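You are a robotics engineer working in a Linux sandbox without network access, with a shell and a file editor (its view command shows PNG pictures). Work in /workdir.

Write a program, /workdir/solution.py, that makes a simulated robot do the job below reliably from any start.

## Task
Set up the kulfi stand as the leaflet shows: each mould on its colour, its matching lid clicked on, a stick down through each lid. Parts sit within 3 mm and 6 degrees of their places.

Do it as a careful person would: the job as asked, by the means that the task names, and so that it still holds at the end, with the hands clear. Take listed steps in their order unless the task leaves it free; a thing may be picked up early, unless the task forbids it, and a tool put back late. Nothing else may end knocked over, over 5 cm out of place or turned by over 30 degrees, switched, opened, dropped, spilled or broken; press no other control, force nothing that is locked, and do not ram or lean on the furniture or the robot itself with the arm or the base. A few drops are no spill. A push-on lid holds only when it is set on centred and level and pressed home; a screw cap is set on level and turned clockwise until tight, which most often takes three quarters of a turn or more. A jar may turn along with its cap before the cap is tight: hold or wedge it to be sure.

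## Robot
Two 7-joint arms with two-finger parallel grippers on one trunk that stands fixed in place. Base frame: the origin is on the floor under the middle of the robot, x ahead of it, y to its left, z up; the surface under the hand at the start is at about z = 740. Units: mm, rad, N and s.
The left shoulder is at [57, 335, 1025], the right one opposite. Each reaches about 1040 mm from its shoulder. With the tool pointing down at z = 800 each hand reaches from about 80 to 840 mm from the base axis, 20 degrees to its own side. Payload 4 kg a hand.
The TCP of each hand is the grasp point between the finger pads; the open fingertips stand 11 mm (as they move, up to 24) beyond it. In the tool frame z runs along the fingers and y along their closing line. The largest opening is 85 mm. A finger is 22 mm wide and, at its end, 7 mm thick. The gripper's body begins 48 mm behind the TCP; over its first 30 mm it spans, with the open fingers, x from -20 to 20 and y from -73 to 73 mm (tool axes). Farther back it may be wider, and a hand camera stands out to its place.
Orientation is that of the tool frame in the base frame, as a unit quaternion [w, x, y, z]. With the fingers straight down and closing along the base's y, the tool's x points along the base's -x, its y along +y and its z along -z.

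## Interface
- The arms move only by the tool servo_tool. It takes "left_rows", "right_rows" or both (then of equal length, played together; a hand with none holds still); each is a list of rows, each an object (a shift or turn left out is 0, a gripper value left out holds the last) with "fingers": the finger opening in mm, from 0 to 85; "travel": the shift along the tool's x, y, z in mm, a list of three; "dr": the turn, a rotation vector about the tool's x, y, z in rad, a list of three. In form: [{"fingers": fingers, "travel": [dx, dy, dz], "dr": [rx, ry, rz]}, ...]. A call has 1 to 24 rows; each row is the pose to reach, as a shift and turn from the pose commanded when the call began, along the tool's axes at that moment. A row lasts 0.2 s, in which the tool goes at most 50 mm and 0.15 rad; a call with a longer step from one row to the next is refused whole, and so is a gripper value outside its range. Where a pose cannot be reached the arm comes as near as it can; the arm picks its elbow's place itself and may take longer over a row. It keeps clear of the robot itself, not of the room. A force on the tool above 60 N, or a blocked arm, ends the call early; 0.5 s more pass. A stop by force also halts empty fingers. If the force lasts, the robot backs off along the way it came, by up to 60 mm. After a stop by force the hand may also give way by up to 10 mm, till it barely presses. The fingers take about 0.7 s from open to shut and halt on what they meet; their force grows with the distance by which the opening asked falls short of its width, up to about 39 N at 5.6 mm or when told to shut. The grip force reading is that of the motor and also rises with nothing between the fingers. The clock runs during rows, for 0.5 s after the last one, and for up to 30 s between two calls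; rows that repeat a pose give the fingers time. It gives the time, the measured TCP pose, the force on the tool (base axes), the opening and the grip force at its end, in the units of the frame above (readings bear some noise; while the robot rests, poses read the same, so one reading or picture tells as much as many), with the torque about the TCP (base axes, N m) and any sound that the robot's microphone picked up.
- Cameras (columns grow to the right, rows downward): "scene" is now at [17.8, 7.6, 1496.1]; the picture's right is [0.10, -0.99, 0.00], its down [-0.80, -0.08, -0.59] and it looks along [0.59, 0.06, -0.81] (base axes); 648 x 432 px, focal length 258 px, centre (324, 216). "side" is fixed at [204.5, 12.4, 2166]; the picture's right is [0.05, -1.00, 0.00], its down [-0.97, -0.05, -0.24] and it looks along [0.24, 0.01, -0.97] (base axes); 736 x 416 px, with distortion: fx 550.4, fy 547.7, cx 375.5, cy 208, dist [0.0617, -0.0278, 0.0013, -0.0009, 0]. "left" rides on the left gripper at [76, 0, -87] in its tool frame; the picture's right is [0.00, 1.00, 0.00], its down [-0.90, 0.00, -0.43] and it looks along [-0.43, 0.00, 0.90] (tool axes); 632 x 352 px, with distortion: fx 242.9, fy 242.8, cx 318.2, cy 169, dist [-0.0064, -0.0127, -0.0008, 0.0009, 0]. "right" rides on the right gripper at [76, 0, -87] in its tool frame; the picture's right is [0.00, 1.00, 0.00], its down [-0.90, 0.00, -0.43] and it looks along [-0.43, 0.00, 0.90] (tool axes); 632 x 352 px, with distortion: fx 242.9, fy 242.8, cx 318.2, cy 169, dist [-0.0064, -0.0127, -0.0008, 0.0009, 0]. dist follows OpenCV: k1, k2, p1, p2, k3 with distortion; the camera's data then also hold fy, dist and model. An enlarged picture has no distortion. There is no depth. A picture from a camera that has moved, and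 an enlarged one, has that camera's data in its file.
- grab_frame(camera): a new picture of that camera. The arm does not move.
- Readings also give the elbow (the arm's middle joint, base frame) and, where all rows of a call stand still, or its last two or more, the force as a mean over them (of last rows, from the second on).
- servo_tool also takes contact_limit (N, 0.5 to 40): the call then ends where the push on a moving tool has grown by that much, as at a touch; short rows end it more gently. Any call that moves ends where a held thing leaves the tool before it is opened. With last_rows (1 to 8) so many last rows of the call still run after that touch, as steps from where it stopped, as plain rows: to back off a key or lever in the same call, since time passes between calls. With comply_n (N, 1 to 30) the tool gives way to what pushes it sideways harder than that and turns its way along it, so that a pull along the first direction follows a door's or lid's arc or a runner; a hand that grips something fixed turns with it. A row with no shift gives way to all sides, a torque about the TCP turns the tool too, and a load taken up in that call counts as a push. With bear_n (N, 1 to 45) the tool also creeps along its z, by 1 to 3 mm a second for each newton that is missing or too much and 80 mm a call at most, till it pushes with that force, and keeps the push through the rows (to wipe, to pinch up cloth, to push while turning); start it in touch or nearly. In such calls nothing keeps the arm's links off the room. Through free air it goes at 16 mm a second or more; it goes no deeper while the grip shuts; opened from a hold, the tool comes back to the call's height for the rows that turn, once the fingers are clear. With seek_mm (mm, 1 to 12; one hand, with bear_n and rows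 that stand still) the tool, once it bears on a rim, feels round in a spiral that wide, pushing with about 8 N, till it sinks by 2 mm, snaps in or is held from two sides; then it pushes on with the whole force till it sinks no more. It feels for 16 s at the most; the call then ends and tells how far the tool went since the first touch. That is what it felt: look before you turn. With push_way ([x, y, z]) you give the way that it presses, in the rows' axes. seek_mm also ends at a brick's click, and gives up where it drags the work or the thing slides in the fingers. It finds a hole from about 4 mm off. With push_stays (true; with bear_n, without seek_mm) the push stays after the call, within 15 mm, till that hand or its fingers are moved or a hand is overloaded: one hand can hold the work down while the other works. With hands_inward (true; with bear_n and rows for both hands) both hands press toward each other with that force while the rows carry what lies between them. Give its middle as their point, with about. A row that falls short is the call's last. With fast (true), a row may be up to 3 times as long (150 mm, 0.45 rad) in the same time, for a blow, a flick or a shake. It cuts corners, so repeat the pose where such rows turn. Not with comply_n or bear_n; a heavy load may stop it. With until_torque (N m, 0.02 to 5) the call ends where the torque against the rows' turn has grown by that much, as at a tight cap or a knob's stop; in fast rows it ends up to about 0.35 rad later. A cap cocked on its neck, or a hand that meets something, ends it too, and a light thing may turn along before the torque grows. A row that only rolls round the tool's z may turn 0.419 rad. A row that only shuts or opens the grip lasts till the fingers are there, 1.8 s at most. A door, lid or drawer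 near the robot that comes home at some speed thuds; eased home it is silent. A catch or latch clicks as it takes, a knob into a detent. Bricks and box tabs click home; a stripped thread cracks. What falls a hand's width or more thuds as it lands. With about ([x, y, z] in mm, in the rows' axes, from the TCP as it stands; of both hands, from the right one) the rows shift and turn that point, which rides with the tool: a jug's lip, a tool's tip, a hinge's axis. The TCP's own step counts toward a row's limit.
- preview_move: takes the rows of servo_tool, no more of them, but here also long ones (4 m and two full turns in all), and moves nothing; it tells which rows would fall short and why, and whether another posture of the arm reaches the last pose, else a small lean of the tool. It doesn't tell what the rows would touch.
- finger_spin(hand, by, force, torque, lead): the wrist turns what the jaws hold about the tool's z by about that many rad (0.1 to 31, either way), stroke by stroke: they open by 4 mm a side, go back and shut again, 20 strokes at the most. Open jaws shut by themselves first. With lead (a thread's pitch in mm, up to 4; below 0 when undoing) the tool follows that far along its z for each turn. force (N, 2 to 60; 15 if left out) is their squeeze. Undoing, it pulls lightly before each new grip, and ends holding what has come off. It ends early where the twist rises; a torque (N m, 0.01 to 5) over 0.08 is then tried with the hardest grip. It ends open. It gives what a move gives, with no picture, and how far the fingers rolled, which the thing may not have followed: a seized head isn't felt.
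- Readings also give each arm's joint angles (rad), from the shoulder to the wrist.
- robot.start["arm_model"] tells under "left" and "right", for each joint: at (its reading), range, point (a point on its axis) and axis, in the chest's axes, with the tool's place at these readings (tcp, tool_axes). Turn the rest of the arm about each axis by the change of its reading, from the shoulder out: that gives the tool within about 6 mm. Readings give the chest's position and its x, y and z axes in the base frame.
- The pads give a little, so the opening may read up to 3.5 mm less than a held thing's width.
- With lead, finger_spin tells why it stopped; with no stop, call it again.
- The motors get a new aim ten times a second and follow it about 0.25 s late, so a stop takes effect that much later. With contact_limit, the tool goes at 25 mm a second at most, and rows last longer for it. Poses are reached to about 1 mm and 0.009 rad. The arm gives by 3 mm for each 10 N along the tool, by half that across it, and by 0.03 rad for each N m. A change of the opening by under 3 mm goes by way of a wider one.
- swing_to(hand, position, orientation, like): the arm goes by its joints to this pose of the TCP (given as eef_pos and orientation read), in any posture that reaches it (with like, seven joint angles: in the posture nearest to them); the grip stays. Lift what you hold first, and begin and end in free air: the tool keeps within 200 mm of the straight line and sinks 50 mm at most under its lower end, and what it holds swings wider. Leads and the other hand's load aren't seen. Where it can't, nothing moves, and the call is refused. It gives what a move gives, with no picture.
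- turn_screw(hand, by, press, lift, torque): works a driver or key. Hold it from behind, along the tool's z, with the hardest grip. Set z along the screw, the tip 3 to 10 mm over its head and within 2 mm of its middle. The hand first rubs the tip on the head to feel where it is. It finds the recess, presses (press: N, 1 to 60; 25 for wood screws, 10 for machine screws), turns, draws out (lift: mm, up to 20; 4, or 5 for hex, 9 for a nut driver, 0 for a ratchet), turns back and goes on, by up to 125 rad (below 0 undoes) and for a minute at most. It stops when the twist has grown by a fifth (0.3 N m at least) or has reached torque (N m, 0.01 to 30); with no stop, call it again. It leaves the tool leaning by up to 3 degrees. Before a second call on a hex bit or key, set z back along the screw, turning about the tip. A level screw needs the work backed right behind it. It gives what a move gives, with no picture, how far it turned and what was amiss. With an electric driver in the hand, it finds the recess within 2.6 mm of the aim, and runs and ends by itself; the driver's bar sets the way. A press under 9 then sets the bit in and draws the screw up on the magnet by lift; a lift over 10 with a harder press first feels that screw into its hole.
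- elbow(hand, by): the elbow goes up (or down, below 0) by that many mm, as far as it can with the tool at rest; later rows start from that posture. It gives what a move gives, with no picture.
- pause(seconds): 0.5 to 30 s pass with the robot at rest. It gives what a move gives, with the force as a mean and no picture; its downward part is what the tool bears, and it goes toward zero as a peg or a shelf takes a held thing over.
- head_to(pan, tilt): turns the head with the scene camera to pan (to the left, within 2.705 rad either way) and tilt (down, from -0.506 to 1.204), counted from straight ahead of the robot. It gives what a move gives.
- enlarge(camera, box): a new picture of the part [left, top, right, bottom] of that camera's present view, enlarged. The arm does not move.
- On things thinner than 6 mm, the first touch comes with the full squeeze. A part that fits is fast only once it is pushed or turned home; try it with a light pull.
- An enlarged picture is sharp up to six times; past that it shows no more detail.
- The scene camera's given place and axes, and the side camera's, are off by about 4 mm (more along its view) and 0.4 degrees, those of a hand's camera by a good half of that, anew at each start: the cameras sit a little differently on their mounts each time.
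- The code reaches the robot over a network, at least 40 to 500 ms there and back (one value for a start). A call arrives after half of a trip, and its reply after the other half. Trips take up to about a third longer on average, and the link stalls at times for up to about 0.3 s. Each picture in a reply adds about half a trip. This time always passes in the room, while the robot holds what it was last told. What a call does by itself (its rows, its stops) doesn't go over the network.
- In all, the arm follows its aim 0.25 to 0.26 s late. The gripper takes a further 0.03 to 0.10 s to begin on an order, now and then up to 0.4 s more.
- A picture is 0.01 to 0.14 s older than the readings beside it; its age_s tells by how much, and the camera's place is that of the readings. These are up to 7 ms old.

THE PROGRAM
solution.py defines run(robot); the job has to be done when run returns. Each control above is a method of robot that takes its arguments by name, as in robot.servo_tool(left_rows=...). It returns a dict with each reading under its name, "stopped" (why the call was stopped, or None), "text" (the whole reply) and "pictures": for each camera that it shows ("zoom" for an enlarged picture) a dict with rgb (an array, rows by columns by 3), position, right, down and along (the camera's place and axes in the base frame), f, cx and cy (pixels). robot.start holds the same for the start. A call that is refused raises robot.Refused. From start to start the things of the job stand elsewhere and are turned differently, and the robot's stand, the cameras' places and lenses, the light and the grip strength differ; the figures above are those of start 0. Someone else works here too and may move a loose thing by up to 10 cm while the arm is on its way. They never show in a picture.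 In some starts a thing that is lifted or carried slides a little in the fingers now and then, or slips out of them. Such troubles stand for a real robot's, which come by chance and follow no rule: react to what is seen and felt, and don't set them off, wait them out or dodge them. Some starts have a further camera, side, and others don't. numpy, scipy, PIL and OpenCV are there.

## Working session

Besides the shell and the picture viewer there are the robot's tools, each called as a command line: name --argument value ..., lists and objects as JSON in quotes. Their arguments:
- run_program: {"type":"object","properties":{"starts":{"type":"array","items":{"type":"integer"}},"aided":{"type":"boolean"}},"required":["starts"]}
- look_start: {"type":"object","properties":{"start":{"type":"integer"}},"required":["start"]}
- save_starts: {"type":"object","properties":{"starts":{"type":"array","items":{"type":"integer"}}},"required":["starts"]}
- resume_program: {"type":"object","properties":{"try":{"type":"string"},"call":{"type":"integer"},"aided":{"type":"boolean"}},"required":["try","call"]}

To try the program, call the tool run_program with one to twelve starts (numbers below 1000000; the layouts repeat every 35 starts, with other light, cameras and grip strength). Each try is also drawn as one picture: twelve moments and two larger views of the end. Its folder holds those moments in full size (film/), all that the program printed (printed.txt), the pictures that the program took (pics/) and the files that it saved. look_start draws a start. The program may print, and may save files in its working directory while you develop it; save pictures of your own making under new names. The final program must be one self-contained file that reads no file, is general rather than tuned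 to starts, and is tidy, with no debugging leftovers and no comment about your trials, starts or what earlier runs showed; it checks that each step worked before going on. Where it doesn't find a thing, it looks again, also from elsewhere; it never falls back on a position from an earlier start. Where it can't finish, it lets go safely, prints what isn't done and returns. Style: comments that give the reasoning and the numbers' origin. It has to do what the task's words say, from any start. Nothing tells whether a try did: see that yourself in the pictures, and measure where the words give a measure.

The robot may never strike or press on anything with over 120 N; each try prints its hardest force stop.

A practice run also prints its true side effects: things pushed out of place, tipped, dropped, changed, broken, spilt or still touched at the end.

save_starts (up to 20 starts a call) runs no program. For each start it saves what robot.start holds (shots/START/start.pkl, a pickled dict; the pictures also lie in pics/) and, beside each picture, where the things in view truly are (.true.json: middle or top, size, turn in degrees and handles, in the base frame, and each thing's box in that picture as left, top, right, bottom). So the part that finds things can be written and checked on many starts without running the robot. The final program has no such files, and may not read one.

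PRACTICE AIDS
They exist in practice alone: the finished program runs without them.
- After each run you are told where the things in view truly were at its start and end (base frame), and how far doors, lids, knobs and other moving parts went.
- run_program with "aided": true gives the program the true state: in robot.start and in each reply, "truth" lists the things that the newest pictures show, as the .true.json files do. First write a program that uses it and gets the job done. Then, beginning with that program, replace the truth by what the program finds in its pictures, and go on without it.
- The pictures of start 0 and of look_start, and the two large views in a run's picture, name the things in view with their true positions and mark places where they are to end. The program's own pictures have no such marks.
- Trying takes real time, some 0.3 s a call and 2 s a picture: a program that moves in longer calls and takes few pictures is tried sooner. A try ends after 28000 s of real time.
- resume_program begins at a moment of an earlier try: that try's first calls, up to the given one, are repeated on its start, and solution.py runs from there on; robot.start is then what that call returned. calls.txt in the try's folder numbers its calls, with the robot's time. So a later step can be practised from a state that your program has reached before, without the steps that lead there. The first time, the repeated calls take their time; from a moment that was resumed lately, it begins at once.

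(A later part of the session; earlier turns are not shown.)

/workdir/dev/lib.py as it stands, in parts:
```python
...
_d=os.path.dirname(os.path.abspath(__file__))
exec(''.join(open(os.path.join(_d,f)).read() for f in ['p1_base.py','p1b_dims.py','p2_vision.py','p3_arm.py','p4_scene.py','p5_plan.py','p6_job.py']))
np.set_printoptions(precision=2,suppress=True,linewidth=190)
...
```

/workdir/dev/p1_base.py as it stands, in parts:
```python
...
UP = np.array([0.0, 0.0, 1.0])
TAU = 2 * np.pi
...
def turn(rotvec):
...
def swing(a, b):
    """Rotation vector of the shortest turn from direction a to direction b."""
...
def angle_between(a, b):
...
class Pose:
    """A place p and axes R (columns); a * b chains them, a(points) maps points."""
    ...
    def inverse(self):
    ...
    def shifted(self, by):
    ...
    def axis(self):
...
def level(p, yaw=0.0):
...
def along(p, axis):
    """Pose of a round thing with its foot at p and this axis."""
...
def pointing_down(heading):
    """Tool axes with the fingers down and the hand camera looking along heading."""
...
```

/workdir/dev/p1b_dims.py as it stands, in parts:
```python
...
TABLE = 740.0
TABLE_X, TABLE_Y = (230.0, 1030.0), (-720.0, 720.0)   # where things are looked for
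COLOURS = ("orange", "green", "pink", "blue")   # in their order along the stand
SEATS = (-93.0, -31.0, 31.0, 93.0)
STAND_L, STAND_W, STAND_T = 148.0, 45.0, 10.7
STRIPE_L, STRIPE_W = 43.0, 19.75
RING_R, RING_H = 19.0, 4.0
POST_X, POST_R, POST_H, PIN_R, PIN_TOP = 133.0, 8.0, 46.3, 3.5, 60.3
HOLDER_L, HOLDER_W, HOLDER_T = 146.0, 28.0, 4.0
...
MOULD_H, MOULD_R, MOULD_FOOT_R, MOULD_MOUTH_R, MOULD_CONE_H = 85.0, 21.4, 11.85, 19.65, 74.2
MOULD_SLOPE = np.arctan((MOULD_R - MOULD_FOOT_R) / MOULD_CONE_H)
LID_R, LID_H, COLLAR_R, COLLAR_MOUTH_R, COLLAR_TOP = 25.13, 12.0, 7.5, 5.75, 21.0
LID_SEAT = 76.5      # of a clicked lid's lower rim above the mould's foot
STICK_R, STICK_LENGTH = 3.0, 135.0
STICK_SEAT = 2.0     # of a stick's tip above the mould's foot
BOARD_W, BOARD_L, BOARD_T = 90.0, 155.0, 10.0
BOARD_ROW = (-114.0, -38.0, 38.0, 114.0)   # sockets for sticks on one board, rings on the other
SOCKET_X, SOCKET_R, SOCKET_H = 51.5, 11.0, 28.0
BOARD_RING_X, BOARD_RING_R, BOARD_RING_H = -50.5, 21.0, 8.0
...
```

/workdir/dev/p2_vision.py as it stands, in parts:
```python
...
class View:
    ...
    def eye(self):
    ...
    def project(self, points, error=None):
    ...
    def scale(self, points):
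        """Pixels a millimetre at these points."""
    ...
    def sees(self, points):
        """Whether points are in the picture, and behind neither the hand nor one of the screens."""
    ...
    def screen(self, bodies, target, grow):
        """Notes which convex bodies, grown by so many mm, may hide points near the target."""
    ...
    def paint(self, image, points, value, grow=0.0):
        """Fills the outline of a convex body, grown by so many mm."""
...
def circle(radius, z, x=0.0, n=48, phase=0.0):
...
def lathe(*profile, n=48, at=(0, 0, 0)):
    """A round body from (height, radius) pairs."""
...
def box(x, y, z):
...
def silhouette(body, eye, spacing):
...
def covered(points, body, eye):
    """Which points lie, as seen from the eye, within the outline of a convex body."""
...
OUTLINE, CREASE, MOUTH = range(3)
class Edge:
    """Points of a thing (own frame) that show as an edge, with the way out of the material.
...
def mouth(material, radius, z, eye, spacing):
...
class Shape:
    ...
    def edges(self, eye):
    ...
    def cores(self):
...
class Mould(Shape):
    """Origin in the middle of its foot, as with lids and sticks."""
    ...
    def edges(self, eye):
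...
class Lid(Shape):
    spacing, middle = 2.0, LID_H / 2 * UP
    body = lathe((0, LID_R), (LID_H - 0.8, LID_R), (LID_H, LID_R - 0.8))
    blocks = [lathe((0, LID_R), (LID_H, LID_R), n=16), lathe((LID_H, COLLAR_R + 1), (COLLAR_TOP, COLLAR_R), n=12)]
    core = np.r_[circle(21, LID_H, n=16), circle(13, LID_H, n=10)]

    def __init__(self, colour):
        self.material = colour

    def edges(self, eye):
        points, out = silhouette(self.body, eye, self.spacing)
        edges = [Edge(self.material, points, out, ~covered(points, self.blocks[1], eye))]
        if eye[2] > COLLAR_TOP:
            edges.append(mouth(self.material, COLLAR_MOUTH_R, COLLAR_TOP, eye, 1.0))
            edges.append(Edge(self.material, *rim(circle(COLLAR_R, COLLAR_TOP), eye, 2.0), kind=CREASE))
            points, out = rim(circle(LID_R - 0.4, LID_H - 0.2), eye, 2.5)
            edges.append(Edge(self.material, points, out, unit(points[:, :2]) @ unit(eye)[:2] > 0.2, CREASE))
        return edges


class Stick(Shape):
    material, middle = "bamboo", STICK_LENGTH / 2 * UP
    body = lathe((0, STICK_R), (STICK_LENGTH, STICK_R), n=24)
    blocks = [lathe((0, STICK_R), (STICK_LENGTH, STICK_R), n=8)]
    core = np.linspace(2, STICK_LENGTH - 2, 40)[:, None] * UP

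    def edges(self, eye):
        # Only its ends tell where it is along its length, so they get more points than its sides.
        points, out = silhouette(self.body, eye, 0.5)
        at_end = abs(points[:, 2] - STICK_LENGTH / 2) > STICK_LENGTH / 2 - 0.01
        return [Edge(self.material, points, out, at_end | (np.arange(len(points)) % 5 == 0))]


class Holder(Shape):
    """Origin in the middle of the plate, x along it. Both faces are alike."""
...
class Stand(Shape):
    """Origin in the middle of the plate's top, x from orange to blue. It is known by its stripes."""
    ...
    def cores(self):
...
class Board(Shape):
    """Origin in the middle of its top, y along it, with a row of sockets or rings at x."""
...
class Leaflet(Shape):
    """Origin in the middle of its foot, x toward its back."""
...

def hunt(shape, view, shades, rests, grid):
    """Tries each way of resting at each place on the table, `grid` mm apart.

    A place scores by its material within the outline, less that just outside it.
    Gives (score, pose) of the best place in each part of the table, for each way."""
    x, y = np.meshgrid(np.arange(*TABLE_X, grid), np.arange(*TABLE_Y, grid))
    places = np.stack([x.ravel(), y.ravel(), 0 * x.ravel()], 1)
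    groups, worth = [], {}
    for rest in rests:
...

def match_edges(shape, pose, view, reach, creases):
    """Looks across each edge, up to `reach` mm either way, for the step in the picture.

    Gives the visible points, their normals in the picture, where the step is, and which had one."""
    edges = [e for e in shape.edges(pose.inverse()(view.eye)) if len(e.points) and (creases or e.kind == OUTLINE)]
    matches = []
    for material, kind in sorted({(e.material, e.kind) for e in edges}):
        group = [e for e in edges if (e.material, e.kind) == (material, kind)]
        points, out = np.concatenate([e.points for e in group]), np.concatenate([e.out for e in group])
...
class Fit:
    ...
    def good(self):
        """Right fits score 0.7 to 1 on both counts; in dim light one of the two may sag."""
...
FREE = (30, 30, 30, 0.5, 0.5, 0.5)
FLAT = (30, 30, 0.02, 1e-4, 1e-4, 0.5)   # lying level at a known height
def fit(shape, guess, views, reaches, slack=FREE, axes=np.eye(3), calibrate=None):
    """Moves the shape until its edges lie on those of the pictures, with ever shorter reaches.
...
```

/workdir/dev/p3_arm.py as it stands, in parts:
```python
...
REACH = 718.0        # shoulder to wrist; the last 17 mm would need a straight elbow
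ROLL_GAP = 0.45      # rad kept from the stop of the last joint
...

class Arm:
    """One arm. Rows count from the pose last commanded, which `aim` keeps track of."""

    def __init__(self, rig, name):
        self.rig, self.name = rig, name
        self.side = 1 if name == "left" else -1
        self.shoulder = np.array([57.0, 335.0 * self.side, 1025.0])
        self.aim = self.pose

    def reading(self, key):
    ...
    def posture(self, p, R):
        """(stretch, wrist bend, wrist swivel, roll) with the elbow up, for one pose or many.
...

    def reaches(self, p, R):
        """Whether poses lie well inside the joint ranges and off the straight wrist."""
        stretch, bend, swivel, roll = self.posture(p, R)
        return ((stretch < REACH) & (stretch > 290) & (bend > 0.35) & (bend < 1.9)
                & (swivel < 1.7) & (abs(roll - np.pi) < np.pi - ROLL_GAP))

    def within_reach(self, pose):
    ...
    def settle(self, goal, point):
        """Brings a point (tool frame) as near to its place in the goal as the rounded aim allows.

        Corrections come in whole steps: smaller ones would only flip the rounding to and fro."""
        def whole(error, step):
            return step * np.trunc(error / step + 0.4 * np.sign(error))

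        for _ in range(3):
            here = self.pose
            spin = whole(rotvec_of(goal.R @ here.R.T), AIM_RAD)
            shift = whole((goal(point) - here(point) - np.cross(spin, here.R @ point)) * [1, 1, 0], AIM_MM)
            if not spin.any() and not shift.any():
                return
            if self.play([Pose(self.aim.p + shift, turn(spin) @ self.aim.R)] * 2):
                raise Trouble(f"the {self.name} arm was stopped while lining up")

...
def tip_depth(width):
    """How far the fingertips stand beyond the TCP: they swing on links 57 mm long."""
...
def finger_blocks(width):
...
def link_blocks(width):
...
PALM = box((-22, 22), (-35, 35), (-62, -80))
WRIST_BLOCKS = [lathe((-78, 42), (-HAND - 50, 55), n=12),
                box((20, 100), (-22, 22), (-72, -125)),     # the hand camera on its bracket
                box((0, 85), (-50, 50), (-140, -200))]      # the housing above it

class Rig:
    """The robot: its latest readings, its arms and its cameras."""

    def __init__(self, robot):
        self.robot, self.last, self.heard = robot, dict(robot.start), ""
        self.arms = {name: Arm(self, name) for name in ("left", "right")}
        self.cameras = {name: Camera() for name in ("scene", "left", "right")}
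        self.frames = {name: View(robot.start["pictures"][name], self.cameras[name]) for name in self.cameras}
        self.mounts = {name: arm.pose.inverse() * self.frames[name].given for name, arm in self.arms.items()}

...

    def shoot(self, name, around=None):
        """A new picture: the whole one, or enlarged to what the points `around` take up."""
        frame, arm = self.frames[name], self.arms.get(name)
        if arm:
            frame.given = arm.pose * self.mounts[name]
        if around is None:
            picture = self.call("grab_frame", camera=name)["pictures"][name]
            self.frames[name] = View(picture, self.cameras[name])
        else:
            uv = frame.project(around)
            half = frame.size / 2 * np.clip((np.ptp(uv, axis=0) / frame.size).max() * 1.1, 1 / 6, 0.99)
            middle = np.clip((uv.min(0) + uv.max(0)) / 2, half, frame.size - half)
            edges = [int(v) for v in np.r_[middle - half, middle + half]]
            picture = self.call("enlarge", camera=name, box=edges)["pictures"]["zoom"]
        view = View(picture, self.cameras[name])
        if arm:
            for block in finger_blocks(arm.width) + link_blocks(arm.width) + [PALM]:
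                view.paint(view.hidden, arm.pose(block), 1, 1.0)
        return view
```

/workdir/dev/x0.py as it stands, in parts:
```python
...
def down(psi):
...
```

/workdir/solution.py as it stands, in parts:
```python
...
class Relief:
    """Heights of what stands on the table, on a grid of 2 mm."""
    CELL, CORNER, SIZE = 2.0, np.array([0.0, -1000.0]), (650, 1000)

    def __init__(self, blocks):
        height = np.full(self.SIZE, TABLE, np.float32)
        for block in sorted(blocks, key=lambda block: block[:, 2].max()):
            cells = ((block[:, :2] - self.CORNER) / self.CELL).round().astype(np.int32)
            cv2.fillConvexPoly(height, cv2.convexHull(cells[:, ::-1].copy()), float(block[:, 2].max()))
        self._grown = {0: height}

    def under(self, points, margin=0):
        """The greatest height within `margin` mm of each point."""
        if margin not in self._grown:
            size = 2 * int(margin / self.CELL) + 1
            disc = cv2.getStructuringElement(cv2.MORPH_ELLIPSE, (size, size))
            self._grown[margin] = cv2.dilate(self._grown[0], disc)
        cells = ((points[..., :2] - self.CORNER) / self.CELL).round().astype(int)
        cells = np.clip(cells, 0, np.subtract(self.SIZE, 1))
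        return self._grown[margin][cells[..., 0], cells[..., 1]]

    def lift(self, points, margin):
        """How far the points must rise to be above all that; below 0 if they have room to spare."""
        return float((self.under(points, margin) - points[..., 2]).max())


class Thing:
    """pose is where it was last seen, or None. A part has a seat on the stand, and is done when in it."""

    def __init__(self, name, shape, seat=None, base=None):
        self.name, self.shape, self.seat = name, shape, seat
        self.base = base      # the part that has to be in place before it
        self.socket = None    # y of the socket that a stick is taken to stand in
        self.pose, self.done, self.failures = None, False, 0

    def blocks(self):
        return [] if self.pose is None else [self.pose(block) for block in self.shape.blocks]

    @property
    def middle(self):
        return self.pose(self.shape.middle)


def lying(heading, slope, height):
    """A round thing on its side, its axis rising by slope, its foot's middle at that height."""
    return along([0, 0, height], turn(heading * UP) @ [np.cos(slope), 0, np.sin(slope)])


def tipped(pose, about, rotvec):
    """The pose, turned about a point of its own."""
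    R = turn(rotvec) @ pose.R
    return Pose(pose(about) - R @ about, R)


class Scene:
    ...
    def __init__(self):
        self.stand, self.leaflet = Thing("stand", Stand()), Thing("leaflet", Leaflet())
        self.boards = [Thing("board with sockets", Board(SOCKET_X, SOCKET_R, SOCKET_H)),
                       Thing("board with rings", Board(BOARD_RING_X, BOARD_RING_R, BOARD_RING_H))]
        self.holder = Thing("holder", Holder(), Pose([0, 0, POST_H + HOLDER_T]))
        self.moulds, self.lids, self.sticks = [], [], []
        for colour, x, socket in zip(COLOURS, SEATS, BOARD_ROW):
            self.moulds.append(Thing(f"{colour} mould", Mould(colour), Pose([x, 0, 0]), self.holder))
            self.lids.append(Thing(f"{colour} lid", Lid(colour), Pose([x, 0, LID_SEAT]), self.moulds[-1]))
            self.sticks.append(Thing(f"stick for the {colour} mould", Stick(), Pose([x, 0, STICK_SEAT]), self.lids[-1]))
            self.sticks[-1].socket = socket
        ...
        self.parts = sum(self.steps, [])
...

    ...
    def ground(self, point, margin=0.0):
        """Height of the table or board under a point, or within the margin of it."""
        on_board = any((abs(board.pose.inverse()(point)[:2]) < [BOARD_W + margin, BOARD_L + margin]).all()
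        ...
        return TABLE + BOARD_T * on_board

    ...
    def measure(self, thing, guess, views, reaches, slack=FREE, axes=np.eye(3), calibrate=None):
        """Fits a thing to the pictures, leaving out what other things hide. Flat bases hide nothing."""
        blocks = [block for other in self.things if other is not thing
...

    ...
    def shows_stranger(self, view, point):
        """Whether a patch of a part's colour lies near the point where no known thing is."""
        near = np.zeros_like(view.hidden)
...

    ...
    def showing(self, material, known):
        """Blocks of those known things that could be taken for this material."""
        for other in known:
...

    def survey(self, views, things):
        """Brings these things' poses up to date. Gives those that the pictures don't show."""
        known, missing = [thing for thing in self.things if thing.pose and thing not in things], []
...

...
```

```bash
cd /workdir/dev; mkdir -p old013; cp p*.py old013/; python3 - <<'E'
import re
def sub(f,a,b,n=1):
    s=open(f).read(); assert s.count(a)>=1,(f,a); 
    if n==1: assert s.count(a)==1,(f,a,s.count(a))
    open(f,'w').write(s.replace(a,b))
sub('p1b_dims.py',"STICK_SEAT = 2.0 ","STICK_SEAT = 4.8 ")
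sub('p1b_dims.py',"TABLE_X, TABLE_Y = (230.0, 1030.0), (-720.0, 720.0)","TABLE_X, TABLE_Y = (200.0, 1030.0), (-760.0, 760.0)")
sub('p1b_dims.py',"LID_R, LID_H, COLLAR_R, COLLAR_MOUTH_R, COLLAR_TOP = 25.13, 12.0, 7.5, 5.75, 21.0\n",
 "LID_R, LID_H, LID_MOUTH_R = 25.13, 12.0, 22.5\nCOLLAR_R, COLLAR_MOUTH_R, COLLAR_TOP = 7.5, 5.75, 21.0\n")
s=open('p1b_dims.py').read().rstrip('\n')+'\n'; open('p1b_dims.py','w').write(s)
sub('p2_vision.py','''        edges = [Edge(self.material, points, out, ~covered(points, self.blocks[1], eye))]
        if eye[2] > COLLAR_TOP:
''','''        edges = [Edge(self.material, points, out, ~covered(points, self.blocks[1], eye))]
        points, out = silhouette(self.collar, eye, self.spacing)
        edges.append(Edge(self.material, points, out, ~covered(points, self.body, eye)))
        if eye[2] < 0:
            edges.append(mouth(self.material, LID_MOUTH_R, 0, eye, 2.5))
        if eye[2] > COLLAR_TOP:
''')
sub('p2_vision.py','''    core = np.r_[circle(21, LID_H, n=16), circle(13, LID_H, n=10)]
''','''    collar = lathe((LID_H, COLLAR_R), (COLLAR_TOP, COLLAR_R), n=24)
    core = np.r_[circle(21, LID_H - 2, n=16), circle(13, LID_H - 2, n=10)]
''')
s=open('p2_vision.py').read()
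a=s.index('def hunt('); b=s.index('def match_edges(')
s=s[:a]+'''def lattice(x, y, z, grid):
    """Points `grid` mm apart within three ranges."""
    return np.stack(np.meshgrid(*(np.arange(low, high + 0.1, grid) for low, high in (x, y, z))), -1).reshape(-1, 3)


def hunt(shape, sights, rests, places, grid):
    """Tries each way of resting at each of the places, which lie `grid` mm apart.

    sights: (view, how much each pixel looks like each material). A place scores by the material
    within the outline, less that just outside it. Gives (score, pose) of the best in each region."""
    def shade(material, points, unknown):
        return np.mean([view.read(shades[material], view.project(points), unknown) for view, shades in sights], 0)

    def promising(middles):
        """Only places with some of the material near the thing's middle are worth a score."""
        votes = np.zeros(len(middles))
        for view, shades in sights:
            reach = int(2 * shape.slack * np.median(view.scale(middles))) + 1
            near = np.min([cv2.dilate(image, np.ones((reach, reach), np.uint8)) for image in shades.values()], 0)
            votes += view.read(near, view.project(middles), 0) > 0.5
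        found = np.flatnonzero(votes >= min(2, len(sights)))
        return found[::len(found) // 3000 + 1]

    groups, worth = [], {}
    for rest in rests:
        height = round(float(rest(shape.middle)[2]))
        if height not in worth:
            worth[height] = places[promising(places + height * UP)]
        spots = worth[height] - rest(shape.middle) * [1, 1, 0]
        score = np.mean([shade(material, spots[:, None] + rest(core), 0.3).mean(1)
                         for material, core in shape.cores()], 0)
        regions = (spots[:, 0] // 160) * 100 + spots[:, 1] // 160
        for region in np.unique(regions[score > 0.45]):
            best = np.flatnonzero(regions == region)
            best = best[np.argsort(-score[best])[:60]]
            groups.append((score[best], spots[best], rest))
    found = []
    for score, spots, rest in sorted(groups, key=lambda group: -group[0][0])[:40 * len(sights) ** 2]:
        for view, shades in sights:
            outline = [e for e in shape.edges(rest.shifted(spots[0]).inverse()(view.eye))
                       if e.kind == OUTLINE and len(e.points)]
            total = sum(len(e.points) for e in outline)
            for e in outline:
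                around = rest((e.points + (2 + 0.5 * grid) * e.out)[::max(1, total // 60)])
                spill = view.read(shades[e.material], view.project(spots[:, None] + around), 0.2)
                score = score - spill.mean(1) * len(e.points) / total / len(sights)
        found.append((float(score.max()), rest.shifted(spots[score.argmax()])))
    return found


'''+s[b:]
s=s.replace("    core = np.linspace(2, STICK_LENGTH - 2, 40)[:, None] * UP","    core = np.linspace(2, STICK_LENGTH - 2, 24)[:, None] * UP")
open('p2_vision.py','w').write(s)

sub('p3_arm.py','''    def reaches(self, p, R):
        """Whether poses lie well inside the joint ranges and off the straight wrist."""
        stretch, bend, swivel, roll = self.posture(p, R)
        return ((stretch < REACH) & (stretch > 290) & (bend > 0.35) & (bend < 1.9)
                & (swivel < 1.7) & (abs(roll - np.pi) < np.pi - ROLL_GAP))
''','''    def reaches(self, p, R, spare):
        """Whether poses lie inside the joint ranges and off the straight wrist; with `spare`, well so."""
        stretch, bend, swivel, roll = self.posture(p, R)
        mm, rad = (3, 0.0) if spare else (-6, -0.08)
        return ((stretch < REACH - mm) & (stretch > 290 + mm) & (bend > 0.35 + rad) & (bend < 1.9 - rad)
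                & (swivel < 1.7 - rad) & (abs(roll - np.pi) < np.pi - ROLL_GAP - rad))
''')
sub('p3_arm.py','''        """Brings a point (tool frame) as near to its place in the goal as the rounded aim allows.

        Corrections come in whole steps: smaller ones would only flip the rounding to and fro."""
        def whole(error, step):
            return step * np.trunc(error / step + 0.4 * np.sign(error))

''','''        """Brings a point (tool frame) as near to its place in the goal as the rounded aim allows."""
''')
sub('p3_arm.py','''class Arm:
''','''def whole(error, step):
    """A correction in whole steps of the aim: smaller ones would only flip its rounding to and fro."""
    return step * np.trunc(error / step + 0.4 * np.sign(error))


class Arm:
''')
sub('p3_arm.py','''    def shoot(self, name, around=None):
        """A new picture: the whole one, or enlarged to what the points `around` take up."""
        frame, arm = self.frames[name], self.arms.get(name)
        if arm:
            frame.given = arm.pose * self.mounts[name]
''','''    def frame_at(self, arm, pose):
        """The hand camera's view, for its geometry alone, with the tool at this pose."""
        self.frames[arm.name].given = pose * self.mounts[arm.name]
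        return self.frames[arm.name]

    def shoot(self, name, around=None):
        """A new picture: the whole one, or enlarged to what the points `around` take up."""
        arm = self.arms.get(name)
        frame = self.frame_at(arm, arm.pose) if arm else self.frames[name]
''')
sub('p3_arm.py','''            for block in finger_blocks(arm.width) + link_blocks(arm.width) + [PALM]:
''','''            for block in screening_blocks(arm.width):
''')
sub('p3_arm.py','''class Rig:
''','''def screening_blocks(width):
    """What of the hand its own camera sees. A narrow gap between the fingers is too dark to show colour."""
    fingers = finger_blocks(width)
    return ([np.concatenate(fingers)] if width < 12 else fingers) + link_blocks(width) + [PALM]


class Rig:
''')
E
cat > p4_scene.py <<'E'


# ---------------------------------------------------------------------------
# The table and what stands on it
# ---------------------------------------------------------------------------

OFF_MM, OFF_RAD = 3.0, np.radians(6)   # what the task allows


class Relief:
    """Heights of what stands on the table, on a grid of 2 mm."""
    CELL, CORNER, SIZE = 2.0, np.array([0.0, -1000.0]), (650, 1000)

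    def __init__(self, blocks):
        height = np.full(self.SIZE, TABLE, np.float32)
        for block in sorted(blocks, key=lambda block: block[:, 2].max()):
            cells = ((block[:, :2] - self.CORNER) / self.CELL).round().astype(np.int32)
            cv2.fillConvexPoly(height, cv2.convexHull(cells[:, ::-1].copy()), float(block[:, 2].max()))
        self._grown = {0: height}

    def read(self, grid, points):
        cells = ((points[..., :2] - self.CORNER) / self.CELL).round().astype(int)
        cells = np.clip(cells, 0, np.subtract(self.SIZE, 1))
        return grid[cells[..., 0], cells[..., 1]]

    def under(self, points, margin=0):
        """The greatest height within `margin` mm of each point."""
        if margin not in self._grown:
            size = 2 * int(margin / self.CELL) + 1
            shape = cv2.MORPH_ELLIPSE if margin <= 30 else cv2.MORPH_RECT   # a wide disc takes long
            self._grown[margin] = cv2.dilate(self._grown[0], cv2.getStructuringElement(shape, (size, size)))
        return self.read(self._grown[margin], points)

    def lift(self, points, margin):
        """How far the points must rise to be above all that; below 0 if they have room to spare."""
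        return float((self.under(points, margin) - points[..., 2]).max())

    def elbow_room(self, points):
        """How far bare table extends round each point."""
        bare = (self._grown[0] <= TABLE).astype(np.uint8)
        return self.CELL * self.read(cv2.distanceTransform(bare, cv2.DIST_L2, 5), points)


class Thing:
    """pose is where it was last seen, or None. A part has a seat on the stand, and is done when in it."""

    def __init__(self, name, shape, seat=None, base=None):
        self.name, self.shape, self.seat = name, shape, seat
        self.base = base       # the part that has to be in place before it
        self.socket = None     # y of the socket that a stick is taken to stand in
        self.astray = None     # about where it fell or was missed; it may rest anyhow near there
        self.clicked = False   # a lid that is fast on its mould
        self.pose, self.done, self.tries, self.misses = None, False, 0, 0

    def blocks(self):
        return [] if self.pose is None else [self.pose(block) for block in self.shape.blocks]

    @property
    def middle(self):
        return self.pose(self.shape.middle)

    @property
    def body(self):
        return self.pose(self.shape.body)

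    def lose(self):
        self.astray, self.pose, self.socket, self.done = self.middle, None, None, False


def lying(heading, slope, height):
    """A round thing on its side, its axis rising by slope, its foot's middle at that height."""
    return along([0, 0, height], turn(heading * UP) @ [np.cos(slope), 0, np.sin(slope)])


def tipped(pose, about, rotvec):
    """The pose, turned about a point of its own."""
    R = turn(rotvec) @ pose.R
    return Pose(pose(about) - R @ about, R)


def directions(n):
    """So many directions spread evenly over the sphere (a Fibonacci spiral), the upward ones first."""
    z, spin = np.linspace(1, -1, n), np.arange(n) * np.pi * (3 - np.sqrt(5))
    return np.stack([np.sqrt(1 - z * z) * np.cos(spin), np.sqrt(1 - z * z) * np.sin(spin), z], 1)


def distinct(shape, scored, count):
    """The best few of (score, pose) that are not nearly the same."""
    poses = []
    for _, pose in sorted(scored, key=lambda item: -item[0]):
        if len(poses) < count and all(np.linalg.norm(pose(shape.middle) - other(shape.middle)) > 20
                                      or abs(pose(shape.body) - other(shape.body)).max() > 25 for other in poses):
            poses.append(pose)
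    return poses


class Scene:
    # Reaches of a fit (mm): they start at the likely error of the guess and end near a pixel's size.
    FROM_AFAR, FROM_NEAR, FINE = (9, 6, 4, 2.5, 2), (8, 5, 3, 1.5, 0.8, 0.6), (4, 3, 1.5, 0.8, 0.6)

    def __init__(self):
        self.stand, self.leaflet = Thing("stand", Stand()), Thing("leaflet", Leaflet())
        self.boards = [Thing("board with sockets", Board(SOCKET_X, SOCKET_R, SOCKET_H)),
                       Thing("board with rings", Board(BOARD_RING_X, BOARD_RING_R, BOARD_RING_H))]
        self.holder = Thing("holder", Holder(), Pose([0, 0, POST_H + HOLDER_T]))
        self.moulds, self.lids, self.sticks = [], [], []
        for colour, x, socket in zip(COLOURS, SEATS, BOARD_ROW):
            self.moulds.append(Thing(f"{colour} mould", Mould(colour), Pose([x, 0, 0]), self.holder))
            self.lids.append(Thing(f"{colour} lid", Lid(colour), Pose([x, 0, LID_SEAT]), self.moulds[-1]))
            self.sticks.append(Thing(f"stick for the {colour} mould", Stick(), Pose([x, 0, STICK_SEAT]), self.lids[-1]))
            self.sticks[-1].socket = socket
        self.steps = [[self.holder], self.moulds, self.lids, self.sticks]   # as the leaflet numbers them
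        self.parts = sum(self.steps, [])
        self.things = [self.stand, self.leaflet] + self.boards + self.parts

    # -- What is where -------------------------------------------------------

    def home(self, part):
        return self.stand.pose * part.seat

    def offset(self, part):
        return part.middle - self.home(part)(part.shape.middle)

    def is_home(self, part, mm=OFF_MM):
        spin = abs(np.sin(part.pose.yaw - self.stand.pose.yaw)) if part is self.holder else 0
        return np.linalg.norm(self.offset(part)) < mm and max(part.pose.tilt, spin) < OFF_RAD

    def relief(self, but=()):
        return Relief([block for thing in self.things if thing not in but for block in thing.blocks()])

    def ground(self, point, margin=0.0):
        """Height of the table or board under a point, or within the margin of it."""
        on_board = any((abs(board.pose.inverse()(point)[:2]) < [BOARD_W + margin, BOARD_L + margin]).all()
                       for board in self.boards if board.pose)
        return TABLE + BOARD_T * on_board

    def move_stand(self, pose):
        """What is on the stand goes with it."""
        for part in self.parts:
            if part.done or part.clicked:
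                part.pose = pose * self.stand.pose.inverse() * part.pose
        self.stand.pose = pose

    def rests(self, part, height, steps):
        """The ways in which a part rests on something flat at this height, with so many headings."""
        headings = np.arange(steps) * TAU / steps
        if part is self.holder:
            return [level([0, 0, height + HOLDER_T], yaw / 2) for yaw in headings]
        if part in self.sticks:
            return [lying(h, 0, height + STICK_R) for h in headings]
        slope, radius = (MOULD_SLOPE, MOULD_FOOT_R) if part in self.moulds else (0, LID_R)
        return [level([0, 0, height])] + [lying(h, slope, height + radius) for h in headings]

    def ways_to_rest(self, thing):
        """The ways in which a thing usually rests, and the grid (mm) to try them on."""
        half_way = TABLE + BOARD_T / 2   # between the table and the boards
        headings = np.arange(48) * TAU / 48
        if thing is self.stand:
            return [level([0, 0, TABLE + STAND_T], yaw) for yaw in headings], 8
        if thing is self.leaflet:
            return [level([0, 0, TABLE], yaw) for yaw in np.arange(-0.36, 0.37, 0.06)], 10
        if thing in self.boards:
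            # Sockets and rings are on the sides that face each other: x points to the robot's right.
            return [level([0, 0, TABLE + BOARD_T], -yaw) for yaw in headings[4:21]], 14
        if thing in self.lids:
            return [level([0, 0, half_way])], 4
        if thing in self.sticks:
            return self.rests(thing, half_way, 120)[:60], 3
        return self.rests(thing, half_way, 24), 5

    def grounded(self, part, pose):
        """One camera tells heights badly, so a part is put down on what lies under it."""
        middle = pose(part.shape.middle)
        if part in self.lids:   # across a board's edge it leans
            return level([*middle[:2], (self.ground(middle) + self.ground(middle, LID_R)) / 2])
        if part is self.holder:
            return level([*middle[:2], self.ground(middle) + HOLDER_T], pose.yaw)
        if pose.tilt < np.pi / 4:
            return level([*middle[:2], self.ground(middle)])
        slope, radius = (MOULD_SLOPE, MOULD_FOOT_R) if part in self.moulds else (0, STICK_R)
        rest = lying(np.arctan2(pose.axis[1], pose.axis[0]), slope, self.ground(middle) + radius)
        return rest.shifted((middle - rest(part.shape.middle)) * [1, 1, 0])

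    def rests_plainly(self, thing):
        """Whether it is in one of the usual ways on the table or a board, as far as is known."""
        if thing not in self.parts or not thing.pose:
            return True
        plain = self.grounded(thing, thing.pose)
        return (abs(plain(thing.shape.middle) - thing.middle)[2] < 6
                and angle_between(plain.axis, thing.pose.axis) < (0.4 if thing in self.lids else 0.06))

    # -- Measuring -----------------------------------------------------------

    def measure(self, thing, guess, views, reaches, slack=FREE, axes=np.eye(3), calibrate=None):
        """Fits a thing to the pictures, leaving out what other things hide. Flat bases hide nothing."""
        blocks = [block for other in self.things if other is not thing
                  for block in other.blocks()[other is self.stand or other in self.boards:]]
        for view in views:
            view.screen(blocks, guess(thing.shape.body), 1.0)
        result = fit(thing.shape, guess, views, reaches, slack, axes, calibrate)
        for view in views:
            view.screens = []
        return result

    def find_near(self, thing, guess, views):
        """Fits a thing that rests plainly, about as guessed."""
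        if thing not in self.parts:
            return self.measure(thing, guess, views, (15, 12) + self.FROM_AFAR, FLAT)
        rough = self.measure(thing, guess, views, self.FROM_AFAR[:3], (30, 30, 3, 0.03, 0.03, 0.5))
        lean = 0.15 if thing in self.lids else 0.02
        return self.measure(thing, self.grounded(thing, rough.pose), views, self.FROM_AFAR[1:],
                            (30, 30, 0.7, lean, lean, 0.5))

    def measure_closely(self, part, views):
        """Fits a loose part to close-ups."""
        if part in self.sticks and len(views) == 1:   # too thin for its width to tell its distance
            return self.measure(part, part.pose, views, self.FROM_NEAR, (9, 9, 0.5, 0.02, 0.02, 0.2))
        found = self.measure(part, part.pose, views, self.FROM_NEAR, (30, 30, 5, 0.2, 0.2, 0.5))
        if part in self.lids and (found.support < 0.85 or found.pose.tilt > 0.06):
            # A leaning lid has the outline of one that leans the other way, or is upside down.
            flat = level(found.pose(Lid.middle) - Lid.middle)
            guesses = [flat] + [tipped(flat, Lid.middle, lean) for lean in circle(0.3, 0, n=6)]
            guesses += [tipped(guess, Lid.middle, np.pi * guess.R[:, 0]) for guess in guesses + [found.pose]]
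            for k, guess in enumerate(guesses):
                if k < 7 or found.support < 0.8:
                    other = self.measure(part, guess, views, self.FROM_NEAR[1:], (9, 9, 5, 0.15, 0.15, 0.5))
                    found = max(found, other, key=lambda f: f.support)
        return found

    def remeasure(self, part, views):
        """Fits a part that was set in its seat. Tells whether the pictures bear that out."""
        if part in self.sticks:
            # It passes through the lid's collar, which leaves it only its height and a little lean.
            collar = part.base.pose(LID_H * UP)
            guess = level([*collar[:2], self.home(part).p[2]])
            found = self.measure(part, guess, views, self.FROM_NEAR, (0.6, 0.6, 4, 0.02, 0.02, 0.1))
        else:
            found = self.measure(part, part.pose, views, self.FROM_NEAR[1:], (4, 4, 2, 0.05, 0.05, 0.05))
        if found.good():
            part.pose = found.pose
        return found.good()

    def shows_stranger(self, view, point):
        """Whether a patch of a part's colour lies near the point where no known thing is."""
        near = np.zeros_like(view.hidden)
        view.paint(near, circle(100, TABLE + BOARD_T, n=16) + point * [1, 1, 0], 1)
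        view.paint(near, self.stand.pose(Stand.body), 0, 6.0)
        for colour in COLOURS:
            patch = ((view.shade("deep " + colour) > 0.5) & (near > view.hidden)).astype(np.uint8)
            for block in self.showing(colour, [thing for thing in self.things if thing.pose]):
                view.paint(patch, block, 0, 9.0)
            if patch.sum() / view.scale(point) ** 2 > 500:   # a quarter of a lid, in square mm
                return True
        return False

    # -- Finding -------------------------------------------------------------

    def showing(self, material, known):
        """Blocks of those known things that could be taken for this material."""
        for other in known:
            if other is self.stand and material in COLOURS:
                x = SEATS[COLOURS.index(material)]
                yield other.pose(box((x - STRIPE_W, x + STRIPE_W), (-STRIPE_L, STRIPE_L), (0, RING_H)))
            elif (other is self.leaflet or other.shape.material == material
                  or (other is self.stand and material in ("white", "paper"))):
                yield other.body

    def sight(self, shape, view, known):
        """The view, and how much each pixel that no known thing explains looks like the shape's materials."""
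        shades = {material: view.shade(material).copy() for material, _ in shape.cores()}
        for material, shade in shades.items():
            for block in self.showing(material, known):
                view.paint(shade, block, 0.3, 3.0)
        return view, shades

    @staticmethod
    def best_of(thing, fits, known):
        """The pose of the best good fit that is not on top of a known thing of the same kind, or None."""
        shape = thing.shape
        twins = [other.middle for other in known
                 if type(other.shape) is type(shape) and other.shape.material == shape.material]
        fits = [f for f in fits if f.good() and all(np.linalg.norm(twin - f.pose(shape.middle)) > 12 for twin in twins)]
        # An upright mould has nearly the outline of one that lies pointing away, and is likelier.
        return max(fits, key=lambda f: f.support + f.fill - 0.03 * f.pose.tilt).pose if fits else None

    def locate(self, thing, views, known):
        """Looks for a plainly resting thing where it was, and then all over the table. Gives its pose, or None.

        known: the things that have been found in these pictures already."""
        if thing.socket is not None and self.boards[0].pose:
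            # From afar the sticks hide one another; the close look before the grip decides.
            return level(self.boards[0].pose([SOCKET_X, thing.socket, 0]))
        found = thing.pose and self.best_of(thing, [self.find_near(thing, thing.pose, views)], known)
        if found:
            return found
        rests, grid = self.ways_to_rest(thing)
        places = lattice(TABLE_X, TABLE_Y, (0, 0), grid)
        spots = [spot for view in views
                 for spot in hunt(thing.shape, [self.sight(thing.shape, view, known)], rests, places, grid)]
        guesses = distinct(thing.shape, spots, 5)
        if thing in self.moulds:
            guesses += distinct(thing.shape, [spot for spot in spots if spot[1].tilt == 0], 1)
        return self.best_of(thing, [self.find_near(thing, guess, views) for guess in guesses], known)

    def locate_freely(self, part, views, spot, radius):
        """Looks for a part that may rest anyhow, on anything near the spot, in views from different sides."""
        shape, known = part.shape, [thing for thing in self.things if thing.pose and thing is not part]
        if part is self.holder:
            turns = [turn(yaw * UP) @ turn([roll, pitch, 0]) for yaw in np.arange(0, np.pi, np.pi / 24)
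                     for pitch in (0, 0.2, -0.2) for roll in (0, 0.6, -0.6)]
        else:
            axes = directions(1200)[:620] if part in self.sticks else directions(100)
            turns = [turn(swing(UP, axis)) for axis in axes]
        grid = 4 if part in self.sticks else 6
        places = lattice(*((c - radius, c + radius) for c in spot[:2]), (TABLE + 3, TABLE + 160), grid)
        # Its middle is at most half its size above whatever bears it.
        places = places[places[:, 2] < self.relief([part]).under(places, 60) + min(70, abs(shape.body).max())]
        spots = hunt(shape, [self.sight(shape, view, known) for view in views],
                     [Pose(-R @ shape.middle, R) for R in turns], places, grid)
        fits = [self.measure(part, guess, views, self.FROM_AFAR + (1.5, 1.2)) for guess in distinct(shape, spots, 10)]
        return self.best_of(part, fits, known)

    def survey(self, views, things):
        """Brings these things' poses up to date. Gives those that the pictures don't show."""
        known, missing = [thing for thing in self.things if thing.pose and thing not in things], []
        for thing in things:
            pose = self.locate(thing, views, known)
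            if not pose:
                missing.append(thing)
                continue
            known.append(thing)
            if thing is not self.stand or not thing.pose:
                thing.pose = pose
            elif abs(pose(thing.shape.body) - thing.body).max() > 8:
                self.move_stand(pose)   # short of that, the hand cameras know better
            if thing is self.boards[1] and self.boards[0].pose and self.boards[0].pose.p[1] < pose.p[1]:
                self.boards[0].pose, thing.pose = pose, self.boards[0].pose
        return missing
E
cat > p5_plan.py <<'E'


# ---------------------------------------------------------------------------
# Choosing a grip
# ---------------------------------------------------------------------------

def sprinkle(blocks, spacing):
    """The corners of blocks, and points about `spacing` apart on their edges and diagonals."""
    points = []
    for block in blocks:
        t = np.linspace(0, 1, int(np.ptp(block, axis=0).max() / spacing) + 2)[:, None, None, None]
        points.append((block[:, None] * t + block[None] * (1 - t)).reshape(-1, 3))
    points = np.concatenate(points)
    return np.concatenate(blocks + [points[np.unique((points / spacing).round(), axis=0, return_index=True)[1]]])


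@lru_cache(maxsize=None)
def hand_points(narrow, wide):
    """Points of the fingers, and of the rest of the hand, as it opens from narrow to wide."""
    fingers = [block for width in np.linspace(narrow, wide, 3) for block in finger_blocks(width)]
    return sprinkle(fingers, 4), sprinkle(link_blocks(narrow) + link_blocks(wide) + [PALM] + WRIST_BLOCKS, 12)


class Handling:
    """How a kind of part is gripped and set in. Every part is gripped across its z axis.

    width      between the fingers
    grip_at    height on the part of the point that is gripped
    depths     how far the fingertips may reach beyond that point, the best first
    shifts     how far that point may lie off the middle of the pads
    leans      angles (degrees) between part and fingers; above 0 its foot is toward the hand camera
    spins      number of turns about its axis that leave the part the same
    sight      the hand camera's distance for a close look
    entry      the rise above its seat at which it is clear of the stand
    aside      how far from its seat it waits, so that the camera sees both
    proud      it has gone in when it stops at most this far above its seat"""
    shifts, spins = (0,), 36

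    def __init__(self):
        self.opening, self.release = self.width + 16, self.width + 10
        self.holds = sorted(self.ways_to_hold(), key=lambda hold: hold[0])

    def hold(self, lean, grip_at, shift, depth):
        """The part's pose in the tool's frame."""
        R = turn([0, np.radians(lean), 0]) @ pointing_down(0)
        return Pose(np.array([shift, 0, tip_depth(self.width) - depth]) - R @ (grip_at * UP), R)

    def ways_to_hold(self):
        """(cost, hold) for each."""
        for lean, (rank, depth), shift in itertools.product(self.leans, enumerate(self.depths), self.shifts):
            # Leaning away from the camera, a long part hides behind the fingers.
            cost = 0.04 * abs(lean) + 0.04 * max(0, -lean - 8) + 0.4 * rank + 0.05 * abs(shift)
            yield cost, self.hold(lean, self.grip_at, shift, depth)

    def twins(self, pose):
        """Poses in which the part is just as it is in this one, besides those spun about its axis."""
        return [pose]


class HolderHandling(Handling):
    width, grip_at, depths, leans = 2 * HOLDER_W, 0.0, (2.2, 1.0), (0, 5, -5, 15, -15, 25, -25)
    shifts, spins = (0, 30, -30), 2
    sight, entry, aside, proud = 300.0, PIN_TOP - POST_H + 4, 85.0, 3.0


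class MouldHandling(Handling):
    """By the straight band at its mouth: the cone below would squeeze out of the fingers."""
    width, grip_at, depths = 2 * MOULD_R, (MOULD_CONE_H + MOULD_H) / 2, (14, 9, 4)
    leans = (*range(-30, 66, 5), 80, 95, 110, 125, 140, 180)
    sight, entry, aside, proud = 215.0, POST_H + 2 * HOLDER_T + 6, 0.0, 2.5


class LidHandling(Handling):
    width, grip_at, depths = 2 * LID_R, LID_H / 2, (4.2, 3, 1.5, 0, -1.5)
    leans, shifts = (*range(-36, 37, 4), 45, 54, -45, -126, -135, -144, 135, 180), (0, 5, -5)
    sight, entry, aside, proud = 175.0, MOULD_H - LID_SEAT + 4, 52.0, 5.0


class StickHandling(Handling):
    """Once through the collar it can only go to the mould's floor, however far it may have slid in the fingers."""
    width, grip_at, depths, leans = 2 * STICK_R, STICK_LENGTH - 17, (13,), range(-12, 37, 4)
    sight, entry, aside, proud = 210.0, LID_SEAT + COLLAR_TOP - STICK_SEAT + 12, 70.0, 50.0

    def ways_to_hold(self):
        yield from super().ways_to_hold()
        # Of leaning fingers only the lowest corner gets down to a stick that lies on the table.
        for lean, grip_at, above in itertools.product((35, 40, 45, 50, 55, 60, 90), (124, 108, 68), (1.7, 6)):
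            shift, depth = above * np.cos(np.radians(lean)) - 11, above * np.sin(np.radians(lean))
            cost = 2 + 0.04 * abs(lean - 45) + 0.02 * (124 - grip_at) - 0.1 * above
            yield cost, self.hold(lean, grip_at, shift, depth)

    def twins(self, pose):
        return [pose, tipped(pose, Stick.middle, np.pi * pose.R[:, 0])]


HANDLINGS = {Holder: HolderHandling(), Mould: MouldHandling(), Lid: LidHandling(), Stick: StickHandling()}


def handling_of(part):
    return HANDLINGS[type(part.shape)]


def best_tool_pose(arm, handling, hold, pose, rise, opening, relief, like=None, spare=True):
    """Of the tool poses that have the held part at this pose, the one with the most room.

    It must be in reach there and `rise` mm higher. A plan keeps something to `spare`, since the part
    will sit a little otherwise in the fingers. Gives (cost, tool pose); (inf, None) if there is none."""
    spun = pose.R @ turn(np.arange(handling.spins)[:, None] * TAU / handling.spins * UP)
    tool = hold.inverse()
    R, p = spun @ tool.R, pose.p + spun @ tool.p
    # Fingers that close on a slope sweep sideways as they come down.
    usable = (R[:, 2, 2] < -0.35) & (abs(R[:, 2, 1]) < 0.6)
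    usable &= arm.reaches(p, R, spare) & arm.reaches(p + rise * UP, R, spare)
    if not usable.any():
        return np.inf, None
    R, p = R[usable], p[usable]
    fingers, body = (points @ R.transpose(0, 2, 1) + p[:, None] for points in hand_points(handling.width, opening))

    def room(points, margin):
        return (points[..., 2] - relief.under(points, margin)).min(1)

    stretch, _, _, roll = arm.posture(p, R)
    cost = (0.01 * np.maximum(stretch - 650, 0) + 0.3 * (roll / np.pi - 1) ** 2 + 5 * abs(R[:, 2, 1])
            + sum(1.0 * (room(fingers, margin) < 1.2) for margin in (4, 8, 14))
            + sum(0.7 * (room(body, margin) < 10) for margin in (16, 30)))
    if like is not None:
        cost += 0.25 * np.arccos(np.clip((np.einsum("ij,nij->n", like, R) - 1) / 2, -1, 1))
    cramped = (room(fingers, 2) < 1.2) | (room(body, 8) < 6)
    cost[cramped] += np.inf if spare else 3
    cost[(room(fingers, 0) < -1) | (room(body, 4) < 3)] = np.inf
    k = cost.argmin()
    return (cost[k], Pose(p[k], R[k])) if np.isfinite(cost[k]) else (np.inf, None)


class Grip:
    """An arm's hold on a part: `hold` is the part's pose in the tool's frame, `pick` the tool's pose
    as it grips. The part goes to its seat, or to the `wayside` pose on the table to be gripped anew."""

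    def __init__(self, arm, part, hold, pick, cost):
        self.arm, self.part, self.hold, self.pick, self.cost = arm, part, hold, pick, cost
        self.handling, self.wayside, self.troubles = handling_of(part), None, 0


def relief_for(scene, part):
    """What the hand must keep off with this part in its seat. The fingers pass close by a lid's own mould."""
    return scene.relief([part, part.base] if part in scene.lids else [part])


def rise_to_free(part, pose, relief):
    """How far a part has to rise to be out of whatever it stands in."""
    return max(15.0, relief.lift(pose(sprinkle(part.shape.blocks, 6)), 2) + 8)


def grips_on(scene, arms, part, pose, present=None, bound=lambda: np.inf):
    """The grips that can take a part from this pose, as long as they may cost less than bound().

    present: the arm that is over the part already, and is therefore preferred as it stands."""
    handling = handling_of(part)
    at_home = np.linalg.norm(pose.p - scene.home(part).p) < 15
    relief = relief_for(scene, part) if at_home else scene.relief([part])
    rise = rise_to_free(part, pose, relief)
    for own_cost, hold in handling.holds:
        if own_cost >= bound():
            return
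        for arm, twin in itertools.product(arms, handling.twins(pose)):
            cost, pick = best_tool_pose(arm, handling, hold, twin, rise + 10, handling.opening, relief,
                                        arm.aim.R if arm is present else None)
            if pick:
                yield Grip(arm, part, hold, pick, own_cost + cost + 1.5 * (present not in (None, arm)))


def plan_direct(scene, arms, part, pose, present=None):
    """The best grip that both takes the part from this pose and sets it in its seat, or None."""
    handling, relief, best = handling_of(part), relief_for(scene, part), None
    for grip in grips_on(scene, arms, part, pose, present, lambda: best.cost if best else np.inf):
        grip.cost += best_tool_pose(grip.arm, handling, grip.hold, scene.home(part), handling.entry + 8,
                                    handling.release, relief)[0]
        if grip.cost < (best.cost if best else np.inf):
            best = grip
    return best


def free_spots(relief, near):
    """A few places on bare table, well within its edges and the arms' reach, the roomiest first."""
    spots = lattice((390, 720), (-450, 450), (0, 0), 30)
    room = relief.elbow_room(spots)
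    cost = 0.08 * np.linalg.norm((spots - near)[:, :2], axis=1) - np.minimum(room, 130)
    chosen = []
    for k in np.argsort(cost):
        if len(chosen) < 5 and all(np.linalg.norm(spots[k] - spot) > 130 for spot, _ in chosen):
            chosen.append((spots[k], room[k]))
    return chosen


def plan_detour(scene, arms, grips, onward=True):
    """Picks one of these grips on a part, and a pose on the table in which it can put the part down.

    onward: a direct grip must be possible from there. Gives the grip, or None."""
    part, handling = grips[0].part, grips[0].handling
    relief, size = scene.relief([part]), np.linalg.norm(part.shape.body - part.shape.middle, axis=1).max()
    for spot, room in free_spots(relief, part.middle):
        options = []
        for rest in scene.rests(part, TABLE, 12):
            pose = rest.shifted(spot - rest(part.shape.middle) * [1, 1, 0])
            if room < size + 10 and relief.lift(pose(sprinkle(part.shape.blocks, 6)), 14) > 4:
                continue
            costs = [grip.cost + best_tool_pose(grip.arm, handling, grip.hold, pose, 45, handling.release, relief,
                                                spare=onward)[0] for grip in grips]
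            if np.isfinite(min(costs)):
                options.append((min(costs) + 2 * (pose.tilt > 0), grips[np.argmin(costs)], pose))
        plans = []
        for cost, grip, pose in sorted(options, key=lambda option: option[0]):
            after = plan_direct(scene, arms, part, pose) if onward else grip
            if after:
                plans.append((cost + after.cost, grip, pose))
            if len(plans) == 4:
                break
        if plans:
            _, grip, grip.wayside = min(plans, key=lambda plan: plan[0])
            return grip
    return None


def plan_grip(scene, arms, part, present=None):
    """A grip that takes the part to its seat or, failing that, to a better place to start from. Or None."""
    grip = plan_direct(scene, arms, part, part.pose, present)
    if grip:
        return grip
    grips = sorted(grips_on(scene, arms, part, part.pose, present), key=lambda grip: grip.cost)
    # The cheapest grip for each arm and lean; the others differ only in where the pads touch.
    varied = {}
    for grip in grips:
        varied.setdefault((grip.arm, *grip.hold.axis.round(2)), grip)
    return plan_detour(scene, arms, list(varied.values())[:14]) if varied else None
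E
```

```text
(no output)
```

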